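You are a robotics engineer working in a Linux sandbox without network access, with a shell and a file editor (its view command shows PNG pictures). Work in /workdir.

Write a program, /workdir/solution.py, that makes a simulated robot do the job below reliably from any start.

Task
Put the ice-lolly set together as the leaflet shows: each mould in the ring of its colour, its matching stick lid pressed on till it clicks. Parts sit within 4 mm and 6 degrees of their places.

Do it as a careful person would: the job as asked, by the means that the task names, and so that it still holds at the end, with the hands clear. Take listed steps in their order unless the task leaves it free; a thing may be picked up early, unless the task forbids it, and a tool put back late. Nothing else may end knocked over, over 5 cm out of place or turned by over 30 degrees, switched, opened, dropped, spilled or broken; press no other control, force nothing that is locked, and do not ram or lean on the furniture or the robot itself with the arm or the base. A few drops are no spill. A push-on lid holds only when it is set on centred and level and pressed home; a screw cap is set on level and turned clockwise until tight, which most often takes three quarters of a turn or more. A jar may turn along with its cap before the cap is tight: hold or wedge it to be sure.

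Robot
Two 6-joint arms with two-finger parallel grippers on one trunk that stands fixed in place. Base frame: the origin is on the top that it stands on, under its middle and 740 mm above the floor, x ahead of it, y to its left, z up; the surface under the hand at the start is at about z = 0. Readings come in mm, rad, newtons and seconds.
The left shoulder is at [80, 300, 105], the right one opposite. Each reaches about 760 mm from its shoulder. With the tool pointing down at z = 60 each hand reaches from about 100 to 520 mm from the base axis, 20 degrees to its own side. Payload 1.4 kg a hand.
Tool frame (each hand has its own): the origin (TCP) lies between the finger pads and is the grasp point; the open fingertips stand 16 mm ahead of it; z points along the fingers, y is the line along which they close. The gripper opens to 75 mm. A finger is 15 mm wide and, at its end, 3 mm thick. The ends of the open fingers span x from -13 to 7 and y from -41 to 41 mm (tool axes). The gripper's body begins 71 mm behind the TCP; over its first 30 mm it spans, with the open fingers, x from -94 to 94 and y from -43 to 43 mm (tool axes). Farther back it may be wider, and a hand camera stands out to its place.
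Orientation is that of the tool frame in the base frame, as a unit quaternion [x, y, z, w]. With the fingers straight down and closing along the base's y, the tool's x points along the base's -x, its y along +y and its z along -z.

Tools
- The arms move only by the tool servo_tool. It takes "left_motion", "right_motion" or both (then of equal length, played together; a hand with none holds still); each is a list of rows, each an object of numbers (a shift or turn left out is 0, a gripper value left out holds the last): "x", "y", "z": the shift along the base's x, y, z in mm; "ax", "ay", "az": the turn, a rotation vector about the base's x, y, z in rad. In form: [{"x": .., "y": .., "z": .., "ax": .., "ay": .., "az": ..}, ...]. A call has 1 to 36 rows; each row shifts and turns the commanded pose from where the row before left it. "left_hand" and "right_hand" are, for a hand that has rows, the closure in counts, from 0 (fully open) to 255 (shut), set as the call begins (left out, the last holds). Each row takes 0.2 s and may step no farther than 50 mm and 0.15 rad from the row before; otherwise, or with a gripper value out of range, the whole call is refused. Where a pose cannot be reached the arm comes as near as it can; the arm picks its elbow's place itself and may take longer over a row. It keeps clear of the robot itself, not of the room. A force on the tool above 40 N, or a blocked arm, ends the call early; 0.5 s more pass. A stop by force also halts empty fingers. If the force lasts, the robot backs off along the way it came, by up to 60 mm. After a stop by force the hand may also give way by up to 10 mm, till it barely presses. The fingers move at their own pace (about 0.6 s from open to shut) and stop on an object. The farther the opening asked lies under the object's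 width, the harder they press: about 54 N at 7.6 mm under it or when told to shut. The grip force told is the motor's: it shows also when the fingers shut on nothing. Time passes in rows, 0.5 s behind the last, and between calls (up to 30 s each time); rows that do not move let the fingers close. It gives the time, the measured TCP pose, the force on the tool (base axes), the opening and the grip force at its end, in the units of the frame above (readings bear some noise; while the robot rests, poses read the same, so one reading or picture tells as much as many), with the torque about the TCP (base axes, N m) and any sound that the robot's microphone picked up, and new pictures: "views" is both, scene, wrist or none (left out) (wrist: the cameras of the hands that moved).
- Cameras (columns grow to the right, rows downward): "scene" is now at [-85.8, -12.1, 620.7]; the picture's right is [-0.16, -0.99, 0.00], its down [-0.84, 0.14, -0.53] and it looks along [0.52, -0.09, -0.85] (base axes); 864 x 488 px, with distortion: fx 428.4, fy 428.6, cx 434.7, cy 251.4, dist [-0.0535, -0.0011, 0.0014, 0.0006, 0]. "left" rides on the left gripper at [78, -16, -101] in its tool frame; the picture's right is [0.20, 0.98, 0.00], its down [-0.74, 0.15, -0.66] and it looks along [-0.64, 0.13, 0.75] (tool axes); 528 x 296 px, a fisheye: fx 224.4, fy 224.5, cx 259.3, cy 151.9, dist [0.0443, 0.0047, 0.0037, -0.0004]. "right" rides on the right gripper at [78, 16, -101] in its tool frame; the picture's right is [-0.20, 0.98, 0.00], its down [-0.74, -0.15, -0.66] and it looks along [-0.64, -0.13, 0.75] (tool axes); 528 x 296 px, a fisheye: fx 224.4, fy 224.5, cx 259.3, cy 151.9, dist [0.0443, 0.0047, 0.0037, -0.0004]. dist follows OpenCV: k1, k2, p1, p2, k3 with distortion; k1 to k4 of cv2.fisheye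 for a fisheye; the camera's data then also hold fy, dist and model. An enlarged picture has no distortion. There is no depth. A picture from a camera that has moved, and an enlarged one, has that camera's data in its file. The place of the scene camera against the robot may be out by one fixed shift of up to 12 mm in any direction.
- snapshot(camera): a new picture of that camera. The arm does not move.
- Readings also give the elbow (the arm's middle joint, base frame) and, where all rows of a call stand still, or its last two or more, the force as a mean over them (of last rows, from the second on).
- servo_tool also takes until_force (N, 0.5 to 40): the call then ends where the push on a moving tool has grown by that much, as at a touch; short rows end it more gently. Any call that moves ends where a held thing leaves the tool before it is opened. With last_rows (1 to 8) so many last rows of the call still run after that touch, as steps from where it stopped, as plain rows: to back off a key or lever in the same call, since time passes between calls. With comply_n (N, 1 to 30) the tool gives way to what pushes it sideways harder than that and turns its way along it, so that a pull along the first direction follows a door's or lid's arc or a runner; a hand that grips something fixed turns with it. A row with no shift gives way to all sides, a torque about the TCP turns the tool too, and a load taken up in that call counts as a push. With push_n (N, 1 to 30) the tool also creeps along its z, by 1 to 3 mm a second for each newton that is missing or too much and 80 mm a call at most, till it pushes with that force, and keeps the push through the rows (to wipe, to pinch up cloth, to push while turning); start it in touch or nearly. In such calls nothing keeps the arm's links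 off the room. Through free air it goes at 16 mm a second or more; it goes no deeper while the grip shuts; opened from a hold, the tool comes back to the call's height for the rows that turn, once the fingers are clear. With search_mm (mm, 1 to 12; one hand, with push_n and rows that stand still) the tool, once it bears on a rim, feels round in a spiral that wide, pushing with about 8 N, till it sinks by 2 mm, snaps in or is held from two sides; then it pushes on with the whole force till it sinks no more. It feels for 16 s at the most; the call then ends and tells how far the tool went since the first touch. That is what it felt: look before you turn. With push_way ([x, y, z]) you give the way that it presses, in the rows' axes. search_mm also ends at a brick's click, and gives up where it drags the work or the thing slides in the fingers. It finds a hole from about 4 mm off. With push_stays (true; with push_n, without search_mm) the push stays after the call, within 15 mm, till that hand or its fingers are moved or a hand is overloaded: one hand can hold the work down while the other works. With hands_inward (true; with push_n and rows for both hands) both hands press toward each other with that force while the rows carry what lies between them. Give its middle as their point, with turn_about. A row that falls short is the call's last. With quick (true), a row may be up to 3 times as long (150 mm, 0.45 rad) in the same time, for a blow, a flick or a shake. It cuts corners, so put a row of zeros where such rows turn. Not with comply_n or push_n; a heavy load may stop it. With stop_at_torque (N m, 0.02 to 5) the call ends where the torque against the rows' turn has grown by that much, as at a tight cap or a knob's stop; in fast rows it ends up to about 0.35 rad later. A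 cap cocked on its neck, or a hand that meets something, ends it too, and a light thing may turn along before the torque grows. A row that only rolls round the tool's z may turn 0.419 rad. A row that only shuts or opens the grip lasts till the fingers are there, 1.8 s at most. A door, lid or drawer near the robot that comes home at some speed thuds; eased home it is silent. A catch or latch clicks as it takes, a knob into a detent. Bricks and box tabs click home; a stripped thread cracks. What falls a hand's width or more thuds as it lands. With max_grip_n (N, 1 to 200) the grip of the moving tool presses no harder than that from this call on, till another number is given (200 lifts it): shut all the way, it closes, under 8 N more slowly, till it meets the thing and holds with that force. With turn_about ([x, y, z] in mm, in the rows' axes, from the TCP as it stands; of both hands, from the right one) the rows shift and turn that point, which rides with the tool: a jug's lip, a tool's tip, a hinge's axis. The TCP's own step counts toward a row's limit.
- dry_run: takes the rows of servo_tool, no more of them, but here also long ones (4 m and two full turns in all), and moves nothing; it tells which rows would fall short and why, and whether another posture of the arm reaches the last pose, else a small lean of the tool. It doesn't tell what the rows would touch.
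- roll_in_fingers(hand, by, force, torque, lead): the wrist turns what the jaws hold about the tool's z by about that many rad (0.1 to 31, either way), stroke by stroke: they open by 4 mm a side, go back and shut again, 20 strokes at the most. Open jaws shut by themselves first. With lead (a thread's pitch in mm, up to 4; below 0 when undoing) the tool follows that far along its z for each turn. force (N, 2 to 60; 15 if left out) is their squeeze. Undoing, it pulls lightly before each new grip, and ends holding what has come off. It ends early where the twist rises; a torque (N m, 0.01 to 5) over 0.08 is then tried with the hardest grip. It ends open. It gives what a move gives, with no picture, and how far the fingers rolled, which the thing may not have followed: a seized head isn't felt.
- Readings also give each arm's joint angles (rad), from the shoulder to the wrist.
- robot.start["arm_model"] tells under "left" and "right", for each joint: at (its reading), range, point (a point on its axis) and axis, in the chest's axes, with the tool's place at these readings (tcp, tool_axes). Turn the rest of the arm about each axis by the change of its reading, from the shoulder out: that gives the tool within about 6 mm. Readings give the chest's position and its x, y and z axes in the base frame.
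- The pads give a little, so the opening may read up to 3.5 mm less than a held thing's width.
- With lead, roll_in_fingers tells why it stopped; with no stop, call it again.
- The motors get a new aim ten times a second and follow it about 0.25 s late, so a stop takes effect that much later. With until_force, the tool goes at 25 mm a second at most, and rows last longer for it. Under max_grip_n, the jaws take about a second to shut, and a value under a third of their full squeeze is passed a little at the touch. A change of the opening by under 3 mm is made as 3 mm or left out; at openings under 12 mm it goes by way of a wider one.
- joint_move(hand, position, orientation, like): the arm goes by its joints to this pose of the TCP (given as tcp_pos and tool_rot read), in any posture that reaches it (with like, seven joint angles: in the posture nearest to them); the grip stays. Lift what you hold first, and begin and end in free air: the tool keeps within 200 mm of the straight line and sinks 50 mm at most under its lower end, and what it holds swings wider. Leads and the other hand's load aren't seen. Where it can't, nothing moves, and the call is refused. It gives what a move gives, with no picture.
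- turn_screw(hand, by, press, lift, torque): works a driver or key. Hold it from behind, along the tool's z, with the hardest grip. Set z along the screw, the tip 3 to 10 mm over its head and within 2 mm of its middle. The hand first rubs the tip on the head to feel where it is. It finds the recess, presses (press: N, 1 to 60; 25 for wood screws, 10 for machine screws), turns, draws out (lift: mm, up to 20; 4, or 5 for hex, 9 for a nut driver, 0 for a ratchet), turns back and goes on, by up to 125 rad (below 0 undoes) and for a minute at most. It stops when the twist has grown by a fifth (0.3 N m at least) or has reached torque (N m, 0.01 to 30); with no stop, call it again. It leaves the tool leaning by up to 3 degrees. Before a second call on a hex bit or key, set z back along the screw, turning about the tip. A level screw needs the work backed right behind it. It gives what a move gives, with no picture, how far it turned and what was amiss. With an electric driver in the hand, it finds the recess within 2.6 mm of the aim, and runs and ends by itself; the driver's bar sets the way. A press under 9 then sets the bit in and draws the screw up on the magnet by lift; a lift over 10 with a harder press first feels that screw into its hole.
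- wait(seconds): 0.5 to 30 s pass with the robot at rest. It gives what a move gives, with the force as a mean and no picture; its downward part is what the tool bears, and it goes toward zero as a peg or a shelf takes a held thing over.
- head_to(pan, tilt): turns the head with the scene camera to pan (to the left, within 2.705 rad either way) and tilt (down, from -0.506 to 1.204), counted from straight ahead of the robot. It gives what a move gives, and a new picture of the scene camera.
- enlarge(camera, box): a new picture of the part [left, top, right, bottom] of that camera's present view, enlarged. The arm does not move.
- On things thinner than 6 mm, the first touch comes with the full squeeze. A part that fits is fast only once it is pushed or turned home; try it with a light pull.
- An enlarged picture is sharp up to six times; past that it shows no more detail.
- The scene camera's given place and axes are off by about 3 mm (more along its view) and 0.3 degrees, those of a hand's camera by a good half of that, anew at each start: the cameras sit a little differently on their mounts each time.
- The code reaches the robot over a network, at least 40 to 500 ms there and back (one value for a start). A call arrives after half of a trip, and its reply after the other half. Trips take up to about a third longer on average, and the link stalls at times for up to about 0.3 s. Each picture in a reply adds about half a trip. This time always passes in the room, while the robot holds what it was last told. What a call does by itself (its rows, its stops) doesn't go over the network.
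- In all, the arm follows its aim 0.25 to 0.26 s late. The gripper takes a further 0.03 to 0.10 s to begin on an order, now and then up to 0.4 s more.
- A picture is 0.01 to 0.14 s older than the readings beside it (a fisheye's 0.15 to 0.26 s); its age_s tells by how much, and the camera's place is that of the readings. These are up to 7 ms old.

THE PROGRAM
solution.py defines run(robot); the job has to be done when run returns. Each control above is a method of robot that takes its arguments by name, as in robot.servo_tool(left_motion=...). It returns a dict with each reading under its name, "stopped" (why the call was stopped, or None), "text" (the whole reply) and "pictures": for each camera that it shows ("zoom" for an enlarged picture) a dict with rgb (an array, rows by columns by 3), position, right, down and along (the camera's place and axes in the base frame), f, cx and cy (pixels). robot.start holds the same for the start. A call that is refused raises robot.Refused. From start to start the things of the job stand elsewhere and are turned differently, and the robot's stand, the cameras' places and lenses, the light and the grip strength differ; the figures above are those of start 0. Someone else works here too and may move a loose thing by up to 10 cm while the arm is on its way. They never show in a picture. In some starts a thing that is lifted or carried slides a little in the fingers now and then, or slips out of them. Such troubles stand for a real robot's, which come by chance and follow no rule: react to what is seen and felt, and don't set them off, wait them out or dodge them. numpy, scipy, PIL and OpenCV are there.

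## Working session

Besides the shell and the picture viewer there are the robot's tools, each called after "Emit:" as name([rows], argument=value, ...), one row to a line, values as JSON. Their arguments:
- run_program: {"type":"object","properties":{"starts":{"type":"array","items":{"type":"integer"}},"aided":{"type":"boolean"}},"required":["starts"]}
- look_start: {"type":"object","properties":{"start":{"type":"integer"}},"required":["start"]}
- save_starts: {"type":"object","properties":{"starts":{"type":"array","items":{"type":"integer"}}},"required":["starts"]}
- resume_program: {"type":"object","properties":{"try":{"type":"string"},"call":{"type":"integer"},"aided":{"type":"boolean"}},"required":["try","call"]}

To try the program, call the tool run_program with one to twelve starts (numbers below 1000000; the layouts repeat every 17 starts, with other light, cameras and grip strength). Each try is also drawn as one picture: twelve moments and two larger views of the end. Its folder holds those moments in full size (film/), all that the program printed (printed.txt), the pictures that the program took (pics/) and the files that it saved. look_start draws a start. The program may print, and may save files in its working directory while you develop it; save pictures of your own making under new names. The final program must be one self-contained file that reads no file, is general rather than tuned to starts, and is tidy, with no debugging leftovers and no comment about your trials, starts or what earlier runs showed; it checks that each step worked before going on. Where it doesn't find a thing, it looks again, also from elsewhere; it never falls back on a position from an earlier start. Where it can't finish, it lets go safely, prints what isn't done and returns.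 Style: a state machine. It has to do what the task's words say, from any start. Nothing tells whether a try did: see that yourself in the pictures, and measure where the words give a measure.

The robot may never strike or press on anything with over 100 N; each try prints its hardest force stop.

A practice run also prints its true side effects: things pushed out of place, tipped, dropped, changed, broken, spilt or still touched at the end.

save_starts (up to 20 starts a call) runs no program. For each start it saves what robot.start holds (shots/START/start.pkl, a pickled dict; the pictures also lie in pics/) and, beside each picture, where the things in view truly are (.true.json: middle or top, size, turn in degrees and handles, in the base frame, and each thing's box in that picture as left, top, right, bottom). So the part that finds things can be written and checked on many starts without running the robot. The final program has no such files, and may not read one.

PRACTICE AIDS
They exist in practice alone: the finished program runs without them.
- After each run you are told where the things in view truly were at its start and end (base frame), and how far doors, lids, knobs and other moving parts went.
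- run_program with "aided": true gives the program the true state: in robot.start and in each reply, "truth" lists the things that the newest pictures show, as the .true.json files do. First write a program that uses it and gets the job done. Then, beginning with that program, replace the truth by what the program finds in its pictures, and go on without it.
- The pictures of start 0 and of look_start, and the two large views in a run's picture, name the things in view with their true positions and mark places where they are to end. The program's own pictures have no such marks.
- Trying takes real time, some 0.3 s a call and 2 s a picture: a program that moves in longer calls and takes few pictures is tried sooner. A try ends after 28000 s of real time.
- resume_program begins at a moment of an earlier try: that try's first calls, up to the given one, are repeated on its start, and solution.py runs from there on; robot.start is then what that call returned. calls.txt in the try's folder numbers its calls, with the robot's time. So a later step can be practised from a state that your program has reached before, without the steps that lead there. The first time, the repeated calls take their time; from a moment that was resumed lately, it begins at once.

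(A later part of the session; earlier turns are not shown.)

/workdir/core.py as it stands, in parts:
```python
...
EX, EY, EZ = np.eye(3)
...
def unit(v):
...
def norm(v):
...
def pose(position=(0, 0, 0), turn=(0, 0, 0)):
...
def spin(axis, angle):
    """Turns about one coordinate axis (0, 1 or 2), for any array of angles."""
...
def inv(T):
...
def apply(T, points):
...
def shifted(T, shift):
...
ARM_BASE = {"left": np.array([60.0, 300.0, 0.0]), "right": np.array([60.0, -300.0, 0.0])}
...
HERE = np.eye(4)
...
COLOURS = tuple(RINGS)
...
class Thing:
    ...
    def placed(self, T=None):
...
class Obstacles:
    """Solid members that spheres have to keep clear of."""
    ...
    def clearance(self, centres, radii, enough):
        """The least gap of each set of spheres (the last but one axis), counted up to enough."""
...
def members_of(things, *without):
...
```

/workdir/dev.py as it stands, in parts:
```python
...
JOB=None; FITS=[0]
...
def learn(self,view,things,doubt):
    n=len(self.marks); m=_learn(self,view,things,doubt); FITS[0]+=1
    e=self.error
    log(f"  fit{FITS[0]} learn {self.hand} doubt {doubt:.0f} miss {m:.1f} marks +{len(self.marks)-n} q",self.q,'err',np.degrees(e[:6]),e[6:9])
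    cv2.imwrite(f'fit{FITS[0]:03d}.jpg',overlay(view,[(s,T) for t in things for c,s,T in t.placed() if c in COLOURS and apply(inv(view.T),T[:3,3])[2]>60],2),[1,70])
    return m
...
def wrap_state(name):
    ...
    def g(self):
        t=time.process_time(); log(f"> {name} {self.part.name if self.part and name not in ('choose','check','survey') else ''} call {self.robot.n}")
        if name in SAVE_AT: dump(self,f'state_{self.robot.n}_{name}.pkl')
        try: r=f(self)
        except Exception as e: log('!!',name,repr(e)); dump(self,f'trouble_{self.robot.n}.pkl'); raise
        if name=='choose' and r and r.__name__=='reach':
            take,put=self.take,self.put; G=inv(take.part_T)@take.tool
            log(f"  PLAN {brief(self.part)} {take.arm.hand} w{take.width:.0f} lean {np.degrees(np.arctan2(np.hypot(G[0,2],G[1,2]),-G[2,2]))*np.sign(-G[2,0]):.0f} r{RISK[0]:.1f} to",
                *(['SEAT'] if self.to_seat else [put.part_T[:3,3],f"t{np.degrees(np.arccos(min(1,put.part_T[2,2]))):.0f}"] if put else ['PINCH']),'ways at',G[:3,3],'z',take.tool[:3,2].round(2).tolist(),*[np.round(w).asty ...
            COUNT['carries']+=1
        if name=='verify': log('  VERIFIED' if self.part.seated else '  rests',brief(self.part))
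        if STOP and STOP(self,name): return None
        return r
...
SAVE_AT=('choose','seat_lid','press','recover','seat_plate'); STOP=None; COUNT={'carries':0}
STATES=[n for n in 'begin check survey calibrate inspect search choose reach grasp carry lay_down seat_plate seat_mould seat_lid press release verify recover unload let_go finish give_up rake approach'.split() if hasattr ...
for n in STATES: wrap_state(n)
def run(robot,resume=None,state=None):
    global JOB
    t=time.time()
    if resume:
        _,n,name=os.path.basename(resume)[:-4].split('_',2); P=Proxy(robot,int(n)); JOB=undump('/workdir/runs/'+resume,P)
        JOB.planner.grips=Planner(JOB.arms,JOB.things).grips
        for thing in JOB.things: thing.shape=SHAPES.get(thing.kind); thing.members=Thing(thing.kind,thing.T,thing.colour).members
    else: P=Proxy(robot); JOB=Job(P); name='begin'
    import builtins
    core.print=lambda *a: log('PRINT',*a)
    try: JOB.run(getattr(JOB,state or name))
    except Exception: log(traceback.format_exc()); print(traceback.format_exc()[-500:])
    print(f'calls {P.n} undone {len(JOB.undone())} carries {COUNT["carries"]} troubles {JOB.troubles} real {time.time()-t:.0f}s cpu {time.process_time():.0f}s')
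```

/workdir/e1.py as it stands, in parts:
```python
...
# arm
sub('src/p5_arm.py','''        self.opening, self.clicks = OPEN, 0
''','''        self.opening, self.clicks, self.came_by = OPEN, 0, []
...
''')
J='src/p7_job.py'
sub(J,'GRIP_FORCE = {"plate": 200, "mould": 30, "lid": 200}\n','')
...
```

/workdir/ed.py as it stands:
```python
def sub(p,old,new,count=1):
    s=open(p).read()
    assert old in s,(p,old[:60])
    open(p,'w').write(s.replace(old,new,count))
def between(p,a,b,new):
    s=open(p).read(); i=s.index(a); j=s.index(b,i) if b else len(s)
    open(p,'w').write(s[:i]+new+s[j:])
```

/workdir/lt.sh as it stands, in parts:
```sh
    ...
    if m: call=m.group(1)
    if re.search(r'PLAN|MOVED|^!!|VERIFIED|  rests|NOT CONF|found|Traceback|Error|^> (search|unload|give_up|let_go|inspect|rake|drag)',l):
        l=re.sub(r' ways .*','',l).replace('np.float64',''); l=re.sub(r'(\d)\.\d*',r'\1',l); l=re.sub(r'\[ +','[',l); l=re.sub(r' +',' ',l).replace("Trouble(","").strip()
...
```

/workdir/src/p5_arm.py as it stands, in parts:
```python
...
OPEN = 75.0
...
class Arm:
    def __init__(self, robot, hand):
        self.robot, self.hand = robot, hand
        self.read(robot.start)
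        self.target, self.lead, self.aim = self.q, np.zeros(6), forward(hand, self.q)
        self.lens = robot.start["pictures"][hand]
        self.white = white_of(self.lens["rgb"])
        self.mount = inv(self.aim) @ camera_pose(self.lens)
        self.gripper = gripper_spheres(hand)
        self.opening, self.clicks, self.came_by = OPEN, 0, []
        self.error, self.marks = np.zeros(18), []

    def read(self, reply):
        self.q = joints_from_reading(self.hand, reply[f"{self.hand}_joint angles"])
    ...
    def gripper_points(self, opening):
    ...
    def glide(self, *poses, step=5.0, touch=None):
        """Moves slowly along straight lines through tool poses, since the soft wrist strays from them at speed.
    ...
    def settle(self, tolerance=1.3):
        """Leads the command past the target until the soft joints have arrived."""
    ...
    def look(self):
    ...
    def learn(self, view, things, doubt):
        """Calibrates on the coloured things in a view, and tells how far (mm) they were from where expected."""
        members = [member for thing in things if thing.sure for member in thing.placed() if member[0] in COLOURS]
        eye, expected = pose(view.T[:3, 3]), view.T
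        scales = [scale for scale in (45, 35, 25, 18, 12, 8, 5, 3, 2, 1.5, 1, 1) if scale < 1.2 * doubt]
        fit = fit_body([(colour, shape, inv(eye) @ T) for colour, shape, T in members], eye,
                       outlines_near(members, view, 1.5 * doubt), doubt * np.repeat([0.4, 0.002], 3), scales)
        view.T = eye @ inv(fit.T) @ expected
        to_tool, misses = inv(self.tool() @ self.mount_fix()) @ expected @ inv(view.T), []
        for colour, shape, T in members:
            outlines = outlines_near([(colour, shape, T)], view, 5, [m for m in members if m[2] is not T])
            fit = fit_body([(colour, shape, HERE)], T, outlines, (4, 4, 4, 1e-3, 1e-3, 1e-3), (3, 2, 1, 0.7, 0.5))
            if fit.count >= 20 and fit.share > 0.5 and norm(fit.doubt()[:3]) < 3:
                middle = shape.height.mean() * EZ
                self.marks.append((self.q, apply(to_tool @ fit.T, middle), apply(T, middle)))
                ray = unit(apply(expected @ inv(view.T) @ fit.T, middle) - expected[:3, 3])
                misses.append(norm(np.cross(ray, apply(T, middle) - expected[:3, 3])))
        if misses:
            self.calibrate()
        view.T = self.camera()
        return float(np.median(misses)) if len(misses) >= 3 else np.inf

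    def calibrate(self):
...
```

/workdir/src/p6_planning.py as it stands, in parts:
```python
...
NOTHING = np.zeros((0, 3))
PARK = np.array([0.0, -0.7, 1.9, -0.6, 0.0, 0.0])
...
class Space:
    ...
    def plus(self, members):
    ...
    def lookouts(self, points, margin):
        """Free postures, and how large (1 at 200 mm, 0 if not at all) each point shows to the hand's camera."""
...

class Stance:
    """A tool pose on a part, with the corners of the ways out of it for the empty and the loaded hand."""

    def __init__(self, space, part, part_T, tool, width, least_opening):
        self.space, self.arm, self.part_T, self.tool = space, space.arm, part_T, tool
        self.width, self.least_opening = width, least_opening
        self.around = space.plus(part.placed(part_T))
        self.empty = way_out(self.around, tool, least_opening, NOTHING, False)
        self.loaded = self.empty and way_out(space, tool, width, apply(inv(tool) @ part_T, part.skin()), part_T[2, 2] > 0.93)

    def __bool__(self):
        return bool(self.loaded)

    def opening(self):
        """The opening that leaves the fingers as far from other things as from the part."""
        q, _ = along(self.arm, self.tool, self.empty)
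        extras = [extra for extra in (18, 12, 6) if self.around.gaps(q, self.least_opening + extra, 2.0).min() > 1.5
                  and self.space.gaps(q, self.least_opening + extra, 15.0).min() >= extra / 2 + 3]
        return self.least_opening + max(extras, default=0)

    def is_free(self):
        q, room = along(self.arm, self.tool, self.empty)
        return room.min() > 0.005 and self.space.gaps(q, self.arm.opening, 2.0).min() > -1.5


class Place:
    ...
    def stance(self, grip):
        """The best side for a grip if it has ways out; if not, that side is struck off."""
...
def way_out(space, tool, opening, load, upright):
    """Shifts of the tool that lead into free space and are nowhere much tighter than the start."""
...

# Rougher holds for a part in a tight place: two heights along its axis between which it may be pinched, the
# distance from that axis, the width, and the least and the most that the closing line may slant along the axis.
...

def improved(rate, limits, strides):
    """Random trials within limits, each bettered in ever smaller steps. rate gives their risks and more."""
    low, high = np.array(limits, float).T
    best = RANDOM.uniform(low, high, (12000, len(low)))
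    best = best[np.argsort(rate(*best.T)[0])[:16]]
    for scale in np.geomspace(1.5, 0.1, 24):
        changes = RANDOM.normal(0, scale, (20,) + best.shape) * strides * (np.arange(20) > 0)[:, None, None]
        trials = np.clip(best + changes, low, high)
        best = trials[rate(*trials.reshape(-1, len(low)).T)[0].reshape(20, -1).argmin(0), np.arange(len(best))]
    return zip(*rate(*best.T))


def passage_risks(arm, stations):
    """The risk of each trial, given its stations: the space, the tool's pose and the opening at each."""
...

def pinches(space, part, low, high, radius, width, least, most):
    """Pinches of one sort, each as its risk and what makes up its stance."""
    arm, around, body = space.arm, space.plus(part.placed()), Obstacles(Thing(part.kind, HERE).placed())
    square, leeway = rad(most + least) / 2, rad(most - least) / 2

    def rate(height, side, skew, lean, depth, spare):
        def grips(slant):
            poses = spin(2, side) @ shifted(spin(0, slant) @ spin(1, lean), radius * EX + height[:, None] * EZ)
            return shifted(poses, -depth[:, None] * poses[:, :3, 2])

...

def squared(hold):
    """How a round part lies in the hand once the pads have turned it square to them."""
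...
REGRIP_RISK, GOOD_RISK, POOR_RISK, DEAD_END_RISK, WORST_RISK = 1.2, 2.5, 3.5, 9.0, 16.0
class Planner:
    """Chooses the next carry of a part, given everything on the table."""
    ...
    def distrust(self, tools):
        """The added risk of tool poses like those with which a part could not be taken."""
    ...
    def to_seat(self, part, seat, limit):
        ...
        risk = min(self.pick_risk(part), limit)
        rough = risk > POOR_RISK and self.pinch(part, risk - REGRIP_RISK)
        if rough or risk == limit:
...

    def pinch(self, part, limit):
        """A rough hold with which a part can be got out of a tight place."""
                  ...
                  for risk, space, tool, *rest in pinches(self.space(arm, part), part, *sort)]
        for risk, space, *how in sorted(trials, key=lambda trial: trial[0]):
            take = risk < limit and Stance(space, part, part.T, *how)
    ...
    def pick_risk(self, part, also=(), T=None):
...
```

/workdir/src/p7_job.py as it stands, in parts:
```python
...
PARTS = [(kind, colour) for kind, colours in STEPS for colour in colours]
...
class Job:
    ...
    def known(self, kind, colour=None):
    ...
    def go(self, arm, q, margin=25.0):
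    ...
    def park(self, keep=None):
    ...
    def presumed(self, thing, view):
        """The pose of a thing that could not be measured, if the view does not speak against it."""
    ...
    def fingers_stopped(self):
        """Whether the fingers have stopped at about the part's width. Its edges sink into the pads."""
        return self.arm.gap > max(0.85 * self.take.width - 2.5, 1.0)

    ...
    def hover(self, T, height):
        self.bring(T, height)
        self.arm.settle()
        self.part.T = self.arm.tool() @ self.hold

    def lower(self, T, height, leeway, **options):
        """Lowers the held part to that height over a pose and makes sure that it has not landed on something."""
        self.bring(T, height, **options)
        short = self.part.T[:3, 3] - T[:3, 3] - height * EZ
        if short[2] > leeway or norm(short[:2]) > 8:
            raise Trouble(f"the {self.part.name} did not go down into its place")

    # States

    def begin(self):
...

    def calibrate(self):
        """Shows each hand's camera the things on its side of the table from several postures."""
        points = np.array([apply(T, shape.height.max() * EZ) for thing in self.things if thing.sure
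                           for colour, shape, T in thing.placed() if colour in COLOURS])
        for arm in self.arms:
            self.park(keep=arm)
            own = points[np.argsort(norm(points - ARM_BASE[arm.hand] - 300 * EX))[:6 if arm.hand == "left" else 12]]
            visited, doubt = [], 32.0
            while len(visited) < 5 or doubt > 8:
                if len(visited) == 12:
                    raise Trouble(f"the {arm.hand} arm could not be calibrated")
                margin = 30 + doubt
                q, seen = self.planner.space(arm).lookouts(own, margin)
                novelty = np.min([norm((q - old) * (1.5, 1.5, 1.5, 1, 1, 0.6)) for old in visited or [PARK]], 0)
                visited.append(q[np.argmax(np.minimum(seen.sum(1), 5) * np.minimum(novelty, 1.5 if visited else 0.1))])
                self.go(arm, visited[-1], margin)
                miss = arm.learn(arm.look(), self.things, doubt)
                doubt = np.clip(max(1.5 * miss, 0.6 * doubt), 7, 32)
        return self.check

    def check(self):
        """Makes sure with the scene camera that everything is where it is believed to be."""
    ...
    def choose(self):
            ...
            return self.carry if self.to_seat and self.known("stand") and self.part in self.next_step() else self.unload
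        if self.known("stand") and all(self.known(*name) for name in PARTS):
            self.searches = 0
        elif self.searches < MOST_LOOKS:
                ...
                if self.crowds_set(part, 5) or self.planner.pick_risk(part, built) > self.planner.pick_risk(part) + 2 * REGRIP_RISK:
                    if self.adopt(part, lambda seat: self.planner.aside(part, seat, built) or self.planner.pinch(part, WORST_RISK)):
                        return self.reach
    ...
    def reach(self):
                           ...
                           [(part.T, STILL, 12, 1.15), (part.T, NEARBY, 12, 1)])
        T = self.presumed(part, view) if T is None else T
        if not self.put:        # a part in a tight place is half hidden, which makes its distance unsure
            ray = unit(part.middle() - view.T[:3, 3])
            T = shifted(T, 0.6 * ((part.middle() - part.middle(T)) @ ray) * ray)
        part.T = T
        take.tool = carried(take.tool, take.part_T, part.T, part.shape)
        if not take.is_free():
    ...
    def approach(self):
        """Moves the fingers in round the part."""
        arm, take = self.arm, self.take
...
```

```bash
cd /workdir && cat > /tmp/e.py <<'EOF'
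from ed import *
J='src/p7_job.py'; P='src/p6_planning.py'
between(P,"class Stance:","    def __bool__",'''class Stance:
    """A tool pose on a part, with the corners of the ways out of it for the empty and the loaded hand.

    With a stroke, the fingers do not close: one of them rolls the part along through those shifts.
    """

    def __init__(self, space, part, part_T, tool, width, least_opening, stroke=None):
        self.space, self.arm, self.part_T, self.tool = space, space.arm, part_T, tool
        self.width, self.least_opening, self.stroke = width, least_opening, stroke
        self.around = space.plus(part.placed(part_T))
        self.empty = way_out(self.around, tool, least_opening, NOTHING, False)
        if stroke:
            self.loaded = self.empty and way_out(space, shifted(tool, stroke[-1]), width, NOTHING, False)
        else:
            load, upright = apply(inv(tool) @ part_T, part.skin()), part_T[2, 2] > 0.93
            self.loaded = self.empty and way_out(space, tool, width, load, upright)

''')
sub(P," >= extra / 2 + 3]"," >= extra / 2 + 3 and not self.stroke]")
between(P,"# Rougher holds for a part","def improved",'''# Stretches of a part by which it may be worked out of a tight place: two heights along its axis, its width
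# there, and how far (rad) the fingers' closing line may slant along the axis.
STRETCHES = {"mould": ((-10, -4, 42, 0.35), (-52, -22, 36, 0.45)), "plate": (),
             "lid": ((-46, -16, 8, 0.6), (12, 31, 16, 0.6), (1, 3, 43, 0.25))}
STROKE, DIP = 40.0, 9.0


''')
between(P,"def pinches(space","def squared(",'''def pinches(space, part, low, high, width, leeway):
    """Rough holds on a stretch of a part, each as its risk and what makes up its stance."""
    arm, around, body = space.arm, space.plus(part.placed()), Obstacles(Thing(part.kind, HERE).placed())

    def rate(height, side, skew, lean, depth, spare):
        def grips(slant):
            poses = spin(2, side) @ shifted(spin(0, slant) @ spin(1, lean), height[:, None] * EZ)
            return shifted(poses, -depth[:, None] * poses[:, :3, 2])

        tools = part.T @ grips(skew * leeway)
        risks = passage_risks(arm, [(around, tools, width + spare), (space, tools, width + spare / 2),
                                    (space, tools, width + 0 * spare), (space, tools @ pose(-40 * EZ), width + spare)])
        good = np.isfinite(risks)
        shut = body.clearance(apply(grips(0.0)[good], arm.gripper_points(width + 4.0)), arm.gripper[:, 3], 1.6)
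        risks[good] += 30 * (1.6 - shut)
        return risks + skew ** 2 + (depth / 13) ** 2, tools, width + spare

    limits = ((low, high), (-4, 4), (-1, 1), (-4, 4), (-3, 11), (6, 34))
    return [(risk, space, tool, width, opening) for risk, tool, opening in improved(rate, limits, (2, 0.1, 0.2, 0.1, 2, 3))]


def strokes(space, part, way, low, high, width):
    """Strokes that lay a finger over a stretch of a lying part and roll it along a level way, given as for pinches."""
    arm, around = space.arm, space.plus(part.placed())
    stroke, ends = [-DIP * EZ, STROKE * way - DIP * EZ, STROKE * way], arm.gripper[:, 2] > -25

    def rate(height, beyond, above, turn, pitch, roll, across):
        spot, opening = apply(part.T, height[:, None] * EZ), np.abs(across)
        tools = spin(2, np.arctan2(-way[1], -way[0]) + turn) @ spin(1, np.pi / 2 + pitch) @ spin(2, roll)
        tip = spot + beyond[:, None] * unit(tools[:, :3, 2] * (1, 1, 0)) + above[:, None] * EZ
        tools = shifted(tools, tip - 14 * tools[:, :3, 2] - across[:, None] / 2 * tools[:, :3, 1])
        risks = passage_risks(arm, [(around, tools @ pose(-back * EZ), opening) for back in (0, 10, 22, 40)]
                              + [(space, shifted(tools, shift), opening) for shift in np.linspace(*stroke[:2], 3)])
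        finger = apply(shifted(tools, stroke[0]), arm.gripper_points(opening)[:, ends])
        pressed_in = width / 2 - np.min(norm(finger - spot[:, None]) - arm.gripper[ends, 3], 1)
        return risks + np.maximum(DIP / 2 - pressed_in, 0) ** 2 + (8 / beyond) ** 2 + turn ** 2, tools, opening

    limits = ((low, high), (6, 22), (0, 20 + width / 2), (-0.8, 0.8), (0.2, 1.2), (-4, 4), (-OPEN, OPEN))
    return [(risk, space, tool, opening, opening, stroke)
            for risk, tool, opening in improved(rate, limits, (2, 2, 2, 0.1, 0.05, 0.1, 5))]


''')
between(P,"    def pinch(self, part, limit):","        for risk, space, *how in sorted",'''    def rolling_ways(self, part):
        """The ways along which a lying part is free to roll, each with the risk of taking it afterwards."""
        others, skin = Obstacles(members_of(self.things, part)), apply(part.T, part.skin())
        for way in np.outer((1, -1), unit(np.cross(part.T[:3, 2], EZ))) if abs(part.T[2, 2]) < 0.7 else ():
            gaps = others.clearance(skin + np.linspace(0, STROKE, 5)[:, None, None] * way, 0.0, 1.0)
            if gaps.min() > min(gaps[0], 0.0) - 1.5:
                yield way, min(self.pick_risk(part, T=shifted(part.T, STROKE * way)), WORST_RISK)

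    def extricate(self, part, limit):
        """A rough hold or a stroke with which a part can be got out of a tight place."""
        choices = list(product([self.space(arm, part) for arm in self.arms], STRETCHES[part.kind]))
        trials = [trial for space, stretch in choices for trial in pinches(space, part, *stretch)]
        trials += [(risk + REGRIP_RISK + onward / 2, *how) for way, onward in self.rolling_ways(part) if onward < limit
                   for space, stretch in choices if stretch[2] < 40 for risk, *how in strokes(space, part, way, *stretch[:3])]
        trials = [(risk + self.distrust(tool), space, tool, *rest) for risk, space, tool, *rest in trials]
''')
sub(P,"self.pinch(part, risk - REGRIP_RISK)","self.extricate(part, risk - REGRIP_RISK)")
sub(J,"self.planner.pinch(part, WORST_RISK)","self.planner.extricate(part, DEAD_END_RISK)")
sub(J,'''        arm.settle()
        return self.grasp
''','''        arm.settle()
        return self.roll if take.stroke else self.grasp

    def roll(self):
        """Rolls the part out of its tight place under one finger. It has to be found again afterwards."""
        take = self.take
        self.things.remove(self.part)
        self.arm.glide(*[shifted(take.tool, shift) for shift in take.stroke], step=3.0)
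        self.way_back = []
        self.arm.glide(*[shifted(take.tool, take.stroke[-1] + shift) for shift in take.loaded])
        return self.survey
''')
sub(J,'"""Moves the fingers in round the part."""','"""Moves the fingers in round or over the part."""')
between(J,"        T = self.presumed(part, view) if T is None else T\n","        take.tool = carried","        part.T = self.presumed(part, view) if T is None else T\n")
sub(J,'''        if not self.put:
            take.width = min(arm.gap + 1, take.least_opening - 6)
''','')
sub(J,"return self.arm.gap > max(0.85 * self.take.width - 2.5, 1.0)","return self.arm.gap > 0.85 * self.take.width - 2.5")
# calibration
between(J,"    def calibrate(self):","    def check(self):",'''    def calibrate(self):
        """Shows each hand's camera the things on its side of the table from several postures."""
        points = np.array([apply(T, shape.height.max() * EZ) for thing in self.things if thing.sure
                           for colour, shape, T in thing.placed() if colour in COLOURS])
        for arm in self.arms:
            self.park(keep=arm)
            own = points[np.argsort(norm(points - ARM_BASE[arm.hand] - 300 * EX))[:6 if arm.hand == "left" else 12]]
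            while not arm.calibrated():
                margin = 30 + arm.doubt
                q, seen = self.planner.space(arm).lookouts(own, margin)
                novelty = np.min([norm((q - old) * (1.5, 1.5, 1.5, 1, 1, 0.6)) for old in arm.postures or [PARK]], 0)
                arm.postures.append(q[np.argmax(np.minimum(seen.sum(1), 5) * np.minimum(novelty, 1.5 if arm.postures else 0.1))])
                self.go(arm, arm.postures[-1], margin)
                miss = arm.learn(arm.look(), self.things, arm.doubt)
                if miss is not None:
                    arm.doubt = np.clip(max(1.5 * miss, 0.6 * arm.doubt), 7, 32)
        return self.check

''')
A='src/p5_arm.py'
sub(A,"        self.error, self.marks = np.zeros(18), []\n","        self.error, self.marks = np.zeros(18), []\n        self.postures, self.doubt = [], 32.0       # from where it has been calibrated, and how far (mm) it may be off\n")
sub(A,"        return float(np.median(misses)) if len(misses) >= 3 else np.inf\n",'''        return float(np.median(misses)) if len(misses) >= 3 else None

    def calibrated(self):
        postures, marks = len(self.postures), len(self.marks)
        return postures >= 5 and marks >= 16 and self.doubt <= 8 or postures >= 12
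''')
sub(J,"        if self.known(\"stand\") and all(self.known(*name) for name in PARTS):\n","        if not all(arm.calibrated() for arm in self.arms):\n            return self.calibrate\n        if self.known(\"stand\") and all(self.known(*name) for name in PARTS):\n")
EOF
python3 /tmp/e.py && ./build.sh && sed -i "s/\['PINCH'\]/['ROLL' if take.stroke else 'PINCH']/; s/ rake approach/ roll approach/; s/miss {m:.1f}/miss {m or -1:.1f}/" dev.py && sed -i 's/rake|drag/roll/' lt.sh && python3 - <<'EOF'
import re
s=open('/workdir/dev.py').read()
s=s.replace("        JOB.planner.grips=Planner(JOB.arms,JOB.things).grips\n","        JOB.planner.grips=Planner(JOB.arms,JOB.things).grips\n        for a in JOB.arms:\n            if not hasattr(a,'postures'): a.postures,a.doubt=[a.q]*12,7.\n")
open('/workdir/dev.py','w').write(s)
EOF
grep -h "learn" runs/033*/log.txt | grep -v "doubt 7 " | awk '{print $3,$5,$7,$9}' | sort | uniq -c | sort -k3,3n -k1,1n | awk '$4=="inf"' ; grep -c "learn" runs/033*/log.txt | head -3; for f in runs/033*/log.txt runs/030*/log.txt; do awk '/> check/{exit} /learn/{printf "%s%s ", substr($3,1,1),$9} END{print ""}' $f; done
cat > e3.py <<'EOF'
import sys; sys.path.insert(0,'/workdir')
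import dev
from dev import *
dev.STOP=lambda J,name: name=='verify'
def run(robot): dev.run(robot,'033_start13/state_369_choose.pkl')
EOF
```

```text
      2 left 12 inf +2
      2 left 19 inf +2
      1 left 32 inf +1
      4 left 32 inf +2
runs/033_start0/log.txt:41
runs/033_start10/log.txt:32
runs/033_start11/log.txt:35
l+5 l+5 l+5 l+3 l+3 r+8 r+6 r+6 r+6 r+5 
l+5 l+3 l+2 l+3 l+3 l+4 r+6 r+7 r+9 r+6 r+6 
l+4 l+2 l+4 l+4 l+4 r+7 r+9 r+7 r+9 r+8 
l+4 l+3 l+4 l+4 l+2 l+2 l+2 l+4 l+2 l+2 l+2 l+4 l+2 l+0 
l+5 l+4 l+5 l+3 l+3 r+7 r+9 r+6 r+7 r+7 
l+6 l+6 l+5 l+4 l+3 r+5 r+8 r+6 r+7 r+8 
l+4 l+3 l+2 l+1 l+4 l+3 l+3 r+5 r+4 r+8 r+5 r+6 
l+6 l+4 l+4 l+3 l+5 r+7 r+7 r+5 r+6 r+5 
l+5 l+5 l+4 l+3 l+3 r+8 r+6 r+6 r+5 r+5 
l+6 l+3 l+3 l+5 l+5 r+9 r+6 r+5 r+6 r+5 
l+4 l+3 l+4 l+4 l+2 l+2 l+4 l+4 l+3 r+6 r+9 r+7 r+7 r+9 
l+6 l+4 l+5 l+5 l+6 r+6 r+6 r+8 r+6 r+8 
l+4 l+5 l+3 l+4 l+3 r+6 r+7 r+6 r+8 r+4 
l+4 l+5 l+5 l+5 l+4 r+8 r+7 r+8 r+2 r+7 r+5 r+5 
l+4 l+3 l+4 l+4 l+2 l+3 l+5 l+3 r+5 r+7 r+8 r+7 r+6 
```

Emit:
resume_program(try="033_start13", call=369, aided=true)

```text
start 13: the program ran to its end; ended at 922 s after 36 calls; force stops 0; side effects: none; picture: runs/035_start13/film.png
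truly, at the start (base frame, mm): steel lolly stand middle [326.0, 43.0, 34.0], turned 178.0 degrees; white rack plate middle [235.0, -321.0, 25.0], turned -99.0 degrees; green lolly mould middle [468.0, 426.0, 51.0], turned 84.0 degrees; purple lolly mould middle [489.0, 337.0, 51.0], turned -72.0 degrees; orange lolly mould middle [499.0, 78.0, 43.0], turned -37.0 degrees; yellow lolly mould middle [276.0, 425.0, 51.0], turned 176.0 degrees; red lolly mould middle [254.0, 342.0, 51.0], turned -24.0 degrees; blue lolly mould middle [315.0, 136.0, 25.0], turned 127.0 degrees; blue stick lid middle [498.0, -104.0, 24.0], turned -131.0 degrees; yellow stick lid middle [418.0, -324.0, 32.0], turned -131.0 degrees; red stick lid middle [493.0, -397.0, 56.0], turned -94.0 degrees; orange stick lid middle [374.0, -185.0, 32.0], turned 92.0 degrees; green stick lid middle [357.0, -392.0, 32.0], turned -71.0 degrees; purple stick lid middle [418.0, -392.0, 56.0], turned -94.0 degrees; right mould board middle [377.0, -309.0, 32.0], turned -94.0 degrees; left mould board middle [375.0, 325.0, 22.0], turned -90.0 degrees
truly, at the end (base frame, mm): steel lolly stand middle [326.0, 43.0, 34.0], turned 178.0 degrees; white rack plate middle [325.0, 43.0, 67.0], turned 178.0 degrees; green lolly mould middle [390.0, 88.0, 55.0], turned 13.0 degrees; purple lolly mould middle [263.0, 91.0, 55.0], turned -148.0 degrees; orange lolly mould middle [322.0, -3.0, 55.0], turned -48.0 degrees; yellow lolly mould middle [261.0, -1.0, 55.0], turned 46.0 degrees; red lolly mould middle [389.0, -5.0, 55.0], turned -16.0 degrees; blue lolly mould middle [327.0, 89.0, 55.0], turned 20.0 degrees; blue stick lid middle [498.0, -104.0, 24.0], turned -131.0 degrees; yellow stick lid middle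 [316.0, -208.0, 25.0], turned 52.0 degrees; red stick lid middle [389.0, -5.0, 89.0], turned -34.0 degrees; orange stick lid middle [322.0, -2.0, 89.0], turned 168.0 degrees; green stick lid middle [153.0, 161.0, 17.0], turned -84.0 degrees; purple stick lid middle [154.0, -506.0, 17.0], turned 79.0 degrees
calls 405 undone 4 carries 2 troubles 1 real 74s cpu 21s
```

```bash
cd /workdir && cut -c1-210 runs/035_start13/log.txt | head -50
```

```text
> choose  call 369
  PLAN yellow lid [ 418.1 -324.5   34.3] t112 right w68 lean 99 r3.0 to ROLL ways at [-44.5  22.3  23.5] z [0.82, -0.13, -0.56] [[-61, 10, 42]] [[-45, 7, 31]] cpu 15.0
> reach yellow lid call 369
   #370 t844.5 r set_fingers 4 {'right_hand': 25} off [ 1.6 -0.9 -2.1] 1.0d F [0.6, -0.4, 0.7] gap 67.4
   #371 t851.2 r sweep 30  off [ 1.  -2.9  1.7] 0.7d F [-0.3, 0.4, 0.1] gap 67.4
  fit1 learn right doubt 7 miss -1.0 marks +1 q [-0.5 -0.6  2.8 -0.  -0.3  1.7] err [ 0.1 -0.1  0.5  2.4  0.3 -0.1] [12.1 -1.7  0.7]
   #drift [1.2 0.1 0.2]
  fit2 reach[0] yellow lid at [ 419.3 -331.7   29. ] t112.1 moved [ 2.9  0.1 -2.3] 0.3d n=105 share=0.61 | vs truth [ 3.  -0.4  0. ] t112
> approach yellow lid call 373
   #374 t856.2 r approach 18 {'until_force': 12} off [-1.2 -2.1 -1.4] 0.7d F [-1.3, 0.2, 0.6] gap 67.4
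   #375 t857.3 r settle 2  off [-0.6  1.3 -1. ] 0.6d F [0.4, 0.6, 0.3] gap 67.4
   #376 t858.4 r settle 2  off [-0.2 -0.3 -0.6] 0.3d F [-0.2, -0.3, 0.1] gap 67.4
> roll yellow lid call 376
  MOVED yellow stick lid [418.0, -324.0, 32.0] -> [385.0, -317.0, 32.0] t 113 call 377
   #377 t863.7 r roll 23  off [ 1.5 -1.   3.9] 0.9d F [0.3, -0.7, -0.7] gap 67.4
   #378 t867.1 r roll 14  off [ 1.4 -2.3  2.6] 1.0d F [0.2, 0.8, 0.0] gap 67.4
> survey  call 378
   #379 t873.8 r sweep 30  off [ 2.5 -0.  -3.3] 1.0d F [0.0, -0.6, 0.3] gap 67.4
  found yellow lid [ 385.3 -317.3   32.2] t112
> choose  call 388
  PLAN yellow lid [ 385.3 -317.3   32.2] t112 right w8 lean -75 r1.9 to [ 307.6 -205.9   28.3] t71 ways at [ -6.1  -6.1 -25.7] z [0.63, 0.56, -0.53] [[-35, -31, 29]] [[0, 0, 8], [-25, -22, 29]] [[0, 0, 30]] [[3
> reach yellow lid call 388
   #389 t881.5 r set_fingers 4 {'right_hand': 180} off [ 0.1 -0.4 -0.8] 0.6d F [0.2, 0.2, 1.0] gap 21.6
   #390 t887.8 r sweep 28  off [ 0.8 -2.7  1.6] 1.2d F [0.9, -0.4, 0.1] gap 21.6
  fit3 learn right doubt 7 miss -1.0 marks +1 q [-0.5 -0.4  2.6  0.4 -0.9 -1.9] err [ 0.1 -0.1  0.7  2.2  0.3 -0. ] [12.3 -1.5  1.1]
   #drift [ 0.9 -0.1 -0.6]
  fit4 reach[0] yellow lid at [ 388.5 -326.    30.1] t112.7 moved [ 2.5 -1.3  0.9] 0.3d n=127 share=0.77 | vs truth [ 2.8 -1.6  1.1] t112
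> approach yellow lid call 392
   #393 t892.2 r approach 15 {'until_force': 12} off [-1.1  0.4  0.3] 0.2d F [1.4, 0.2, -0.6] gap 21.6
> grasp yellow lid call 393
   #394 t894.2 r set_fingers 4 {'right_hand': 255} off [-0.6 -0.7  0.9] 0.4d F [0.9, 1.0, -0.1] gap 6.2
   #395 t897.3 r grasp 12  off [-0.5 -1.2  0.3] 0.7d F [0.0, -0.1, 0.1] gap 6.2
   #drift [ 1.3 -0.4  0.1]
  fit5 measure_hold[0] yellow lid at [ 364.9 -349.1   59.1] t113.2 moved [ 2.6  0.6 -0.5] 1.0d n=119 share=0.70 | vs truth [ 3.2 -1.8  0.3] t113
> carry yellow lid call 396
   #397 t904.8 r sweep 32  off [ 0.1 -1.   0.6] 0.8d F [-0.6, 0.0, 0.0] gap 6.2
  fit6 measure_hold[0] yellow lid at [ 308.8 -206.7   59.3] t70.7 moved [1.3 0.5 0.3] 0.2d n=131 share=0.79 | vs truth [-1.7 -0.6 -0.3] t72
> lay_down yellow lid call 398
  fit7 learn right doubt 7 miss -1.0 marks +1 q [ 0.2  0.2  1.9  1.1 -0.1  0.7] err [ 0.1 -0.3  0.7  2.2  0.2 -0. ] [12.1 -1.4  0.4]
   #400 t906.7 r settle 2  off [ 0.1 -0.4  0.1] 0.4d F [-0.8, -0.7, 0.1] gap 6.2
   #401 t909.2 r lay_down 9 {'until_force': 7} off [-1.1 -1.4  0. ] 0.5d F [1.4, 0.2, 1.4] gap 6.2
> release yellow lid call 401
   #402 t910.9 r set_fingers 4 {'right_hand': 180} off [-1.3 -0.8 -0. ] 0.7d F [-1.1, -0.4, 0.9] gap 22.3
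   #403 t914.2 r release 13  off [-0.9 -0.6 -0.1] 0.6d F [-1.2, 0.0, -0.2] gap 22.3
> verify yellow lid call 403
   #404 t921.5 r sweep 33  off [ 0.5  0.5 -0.7] 1.0d F [0.7, 1.2, 0.0] gap 22.3
  fit8 judge yellow lid at [ 310.6 -203.9   27.8] t70.7 moved [ 3.   2.  -0.5] 2.4d n=167 share=0.98 | vs truth [ 0.8 -0.2  0.2] t71
  rests yellow lid [ 316.8 -208.2   25.2] t71
```

```bash
cd /workdir && ls && cat solution_stub.py && cat build.sh && wc -l src/*.py core.py
```

```text
__pycache__
bench.py
build.sh
cal1.pkl
cal1.py
cal2.py
cal3.py
cal4.pkl
cal4.py
cams.pkl
core.py
dev.py
dv.py
e1.py
e2.py
e3.py
ed.py
exp.py
lg.sh
lt.sh
mont.py
pics
runs
shots
solution.py
solution_stub.py
src
start0
sv.py
t1.py
t13.py
t13b.py
t13c.py
t13d.py
t13e.py
t_b1.py
t_b2.py
t_b3.py
t_b4.py
t_begin.py
t_dbg.py
t_edge.py
t_furn.py
t_gap.py
t_list.py
t_look.py
t_park.py
t_parts.py
t_pinch.py
t_plan.py
t_rack.py
t_rake.py
t_rake2.py
t_ray.py
t_rel.py
t_roll.py
t_room.py
t_set.py
t_wall.py
t_world.py
tau.py
tg.py
tl.py
tl2.py
tl3.py
tq.py
tw.py
v
import sys
sys.path.insert(0,'/workdir')
import dev
def run(robot): dev.run(robot)
#!/bin/bash
cd /workdir; cat src/p?_*.py > core.py
   175 src/p1_geometry.py
   221 src/p2_shapes.py
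   269 src/p3_vision.py
   378 src/p4_finding.py
   260 src/p5_arm.py
   480 src/p6_planning.py
   645 src/p7_job.py
  2428 core.py
  4856 total
```

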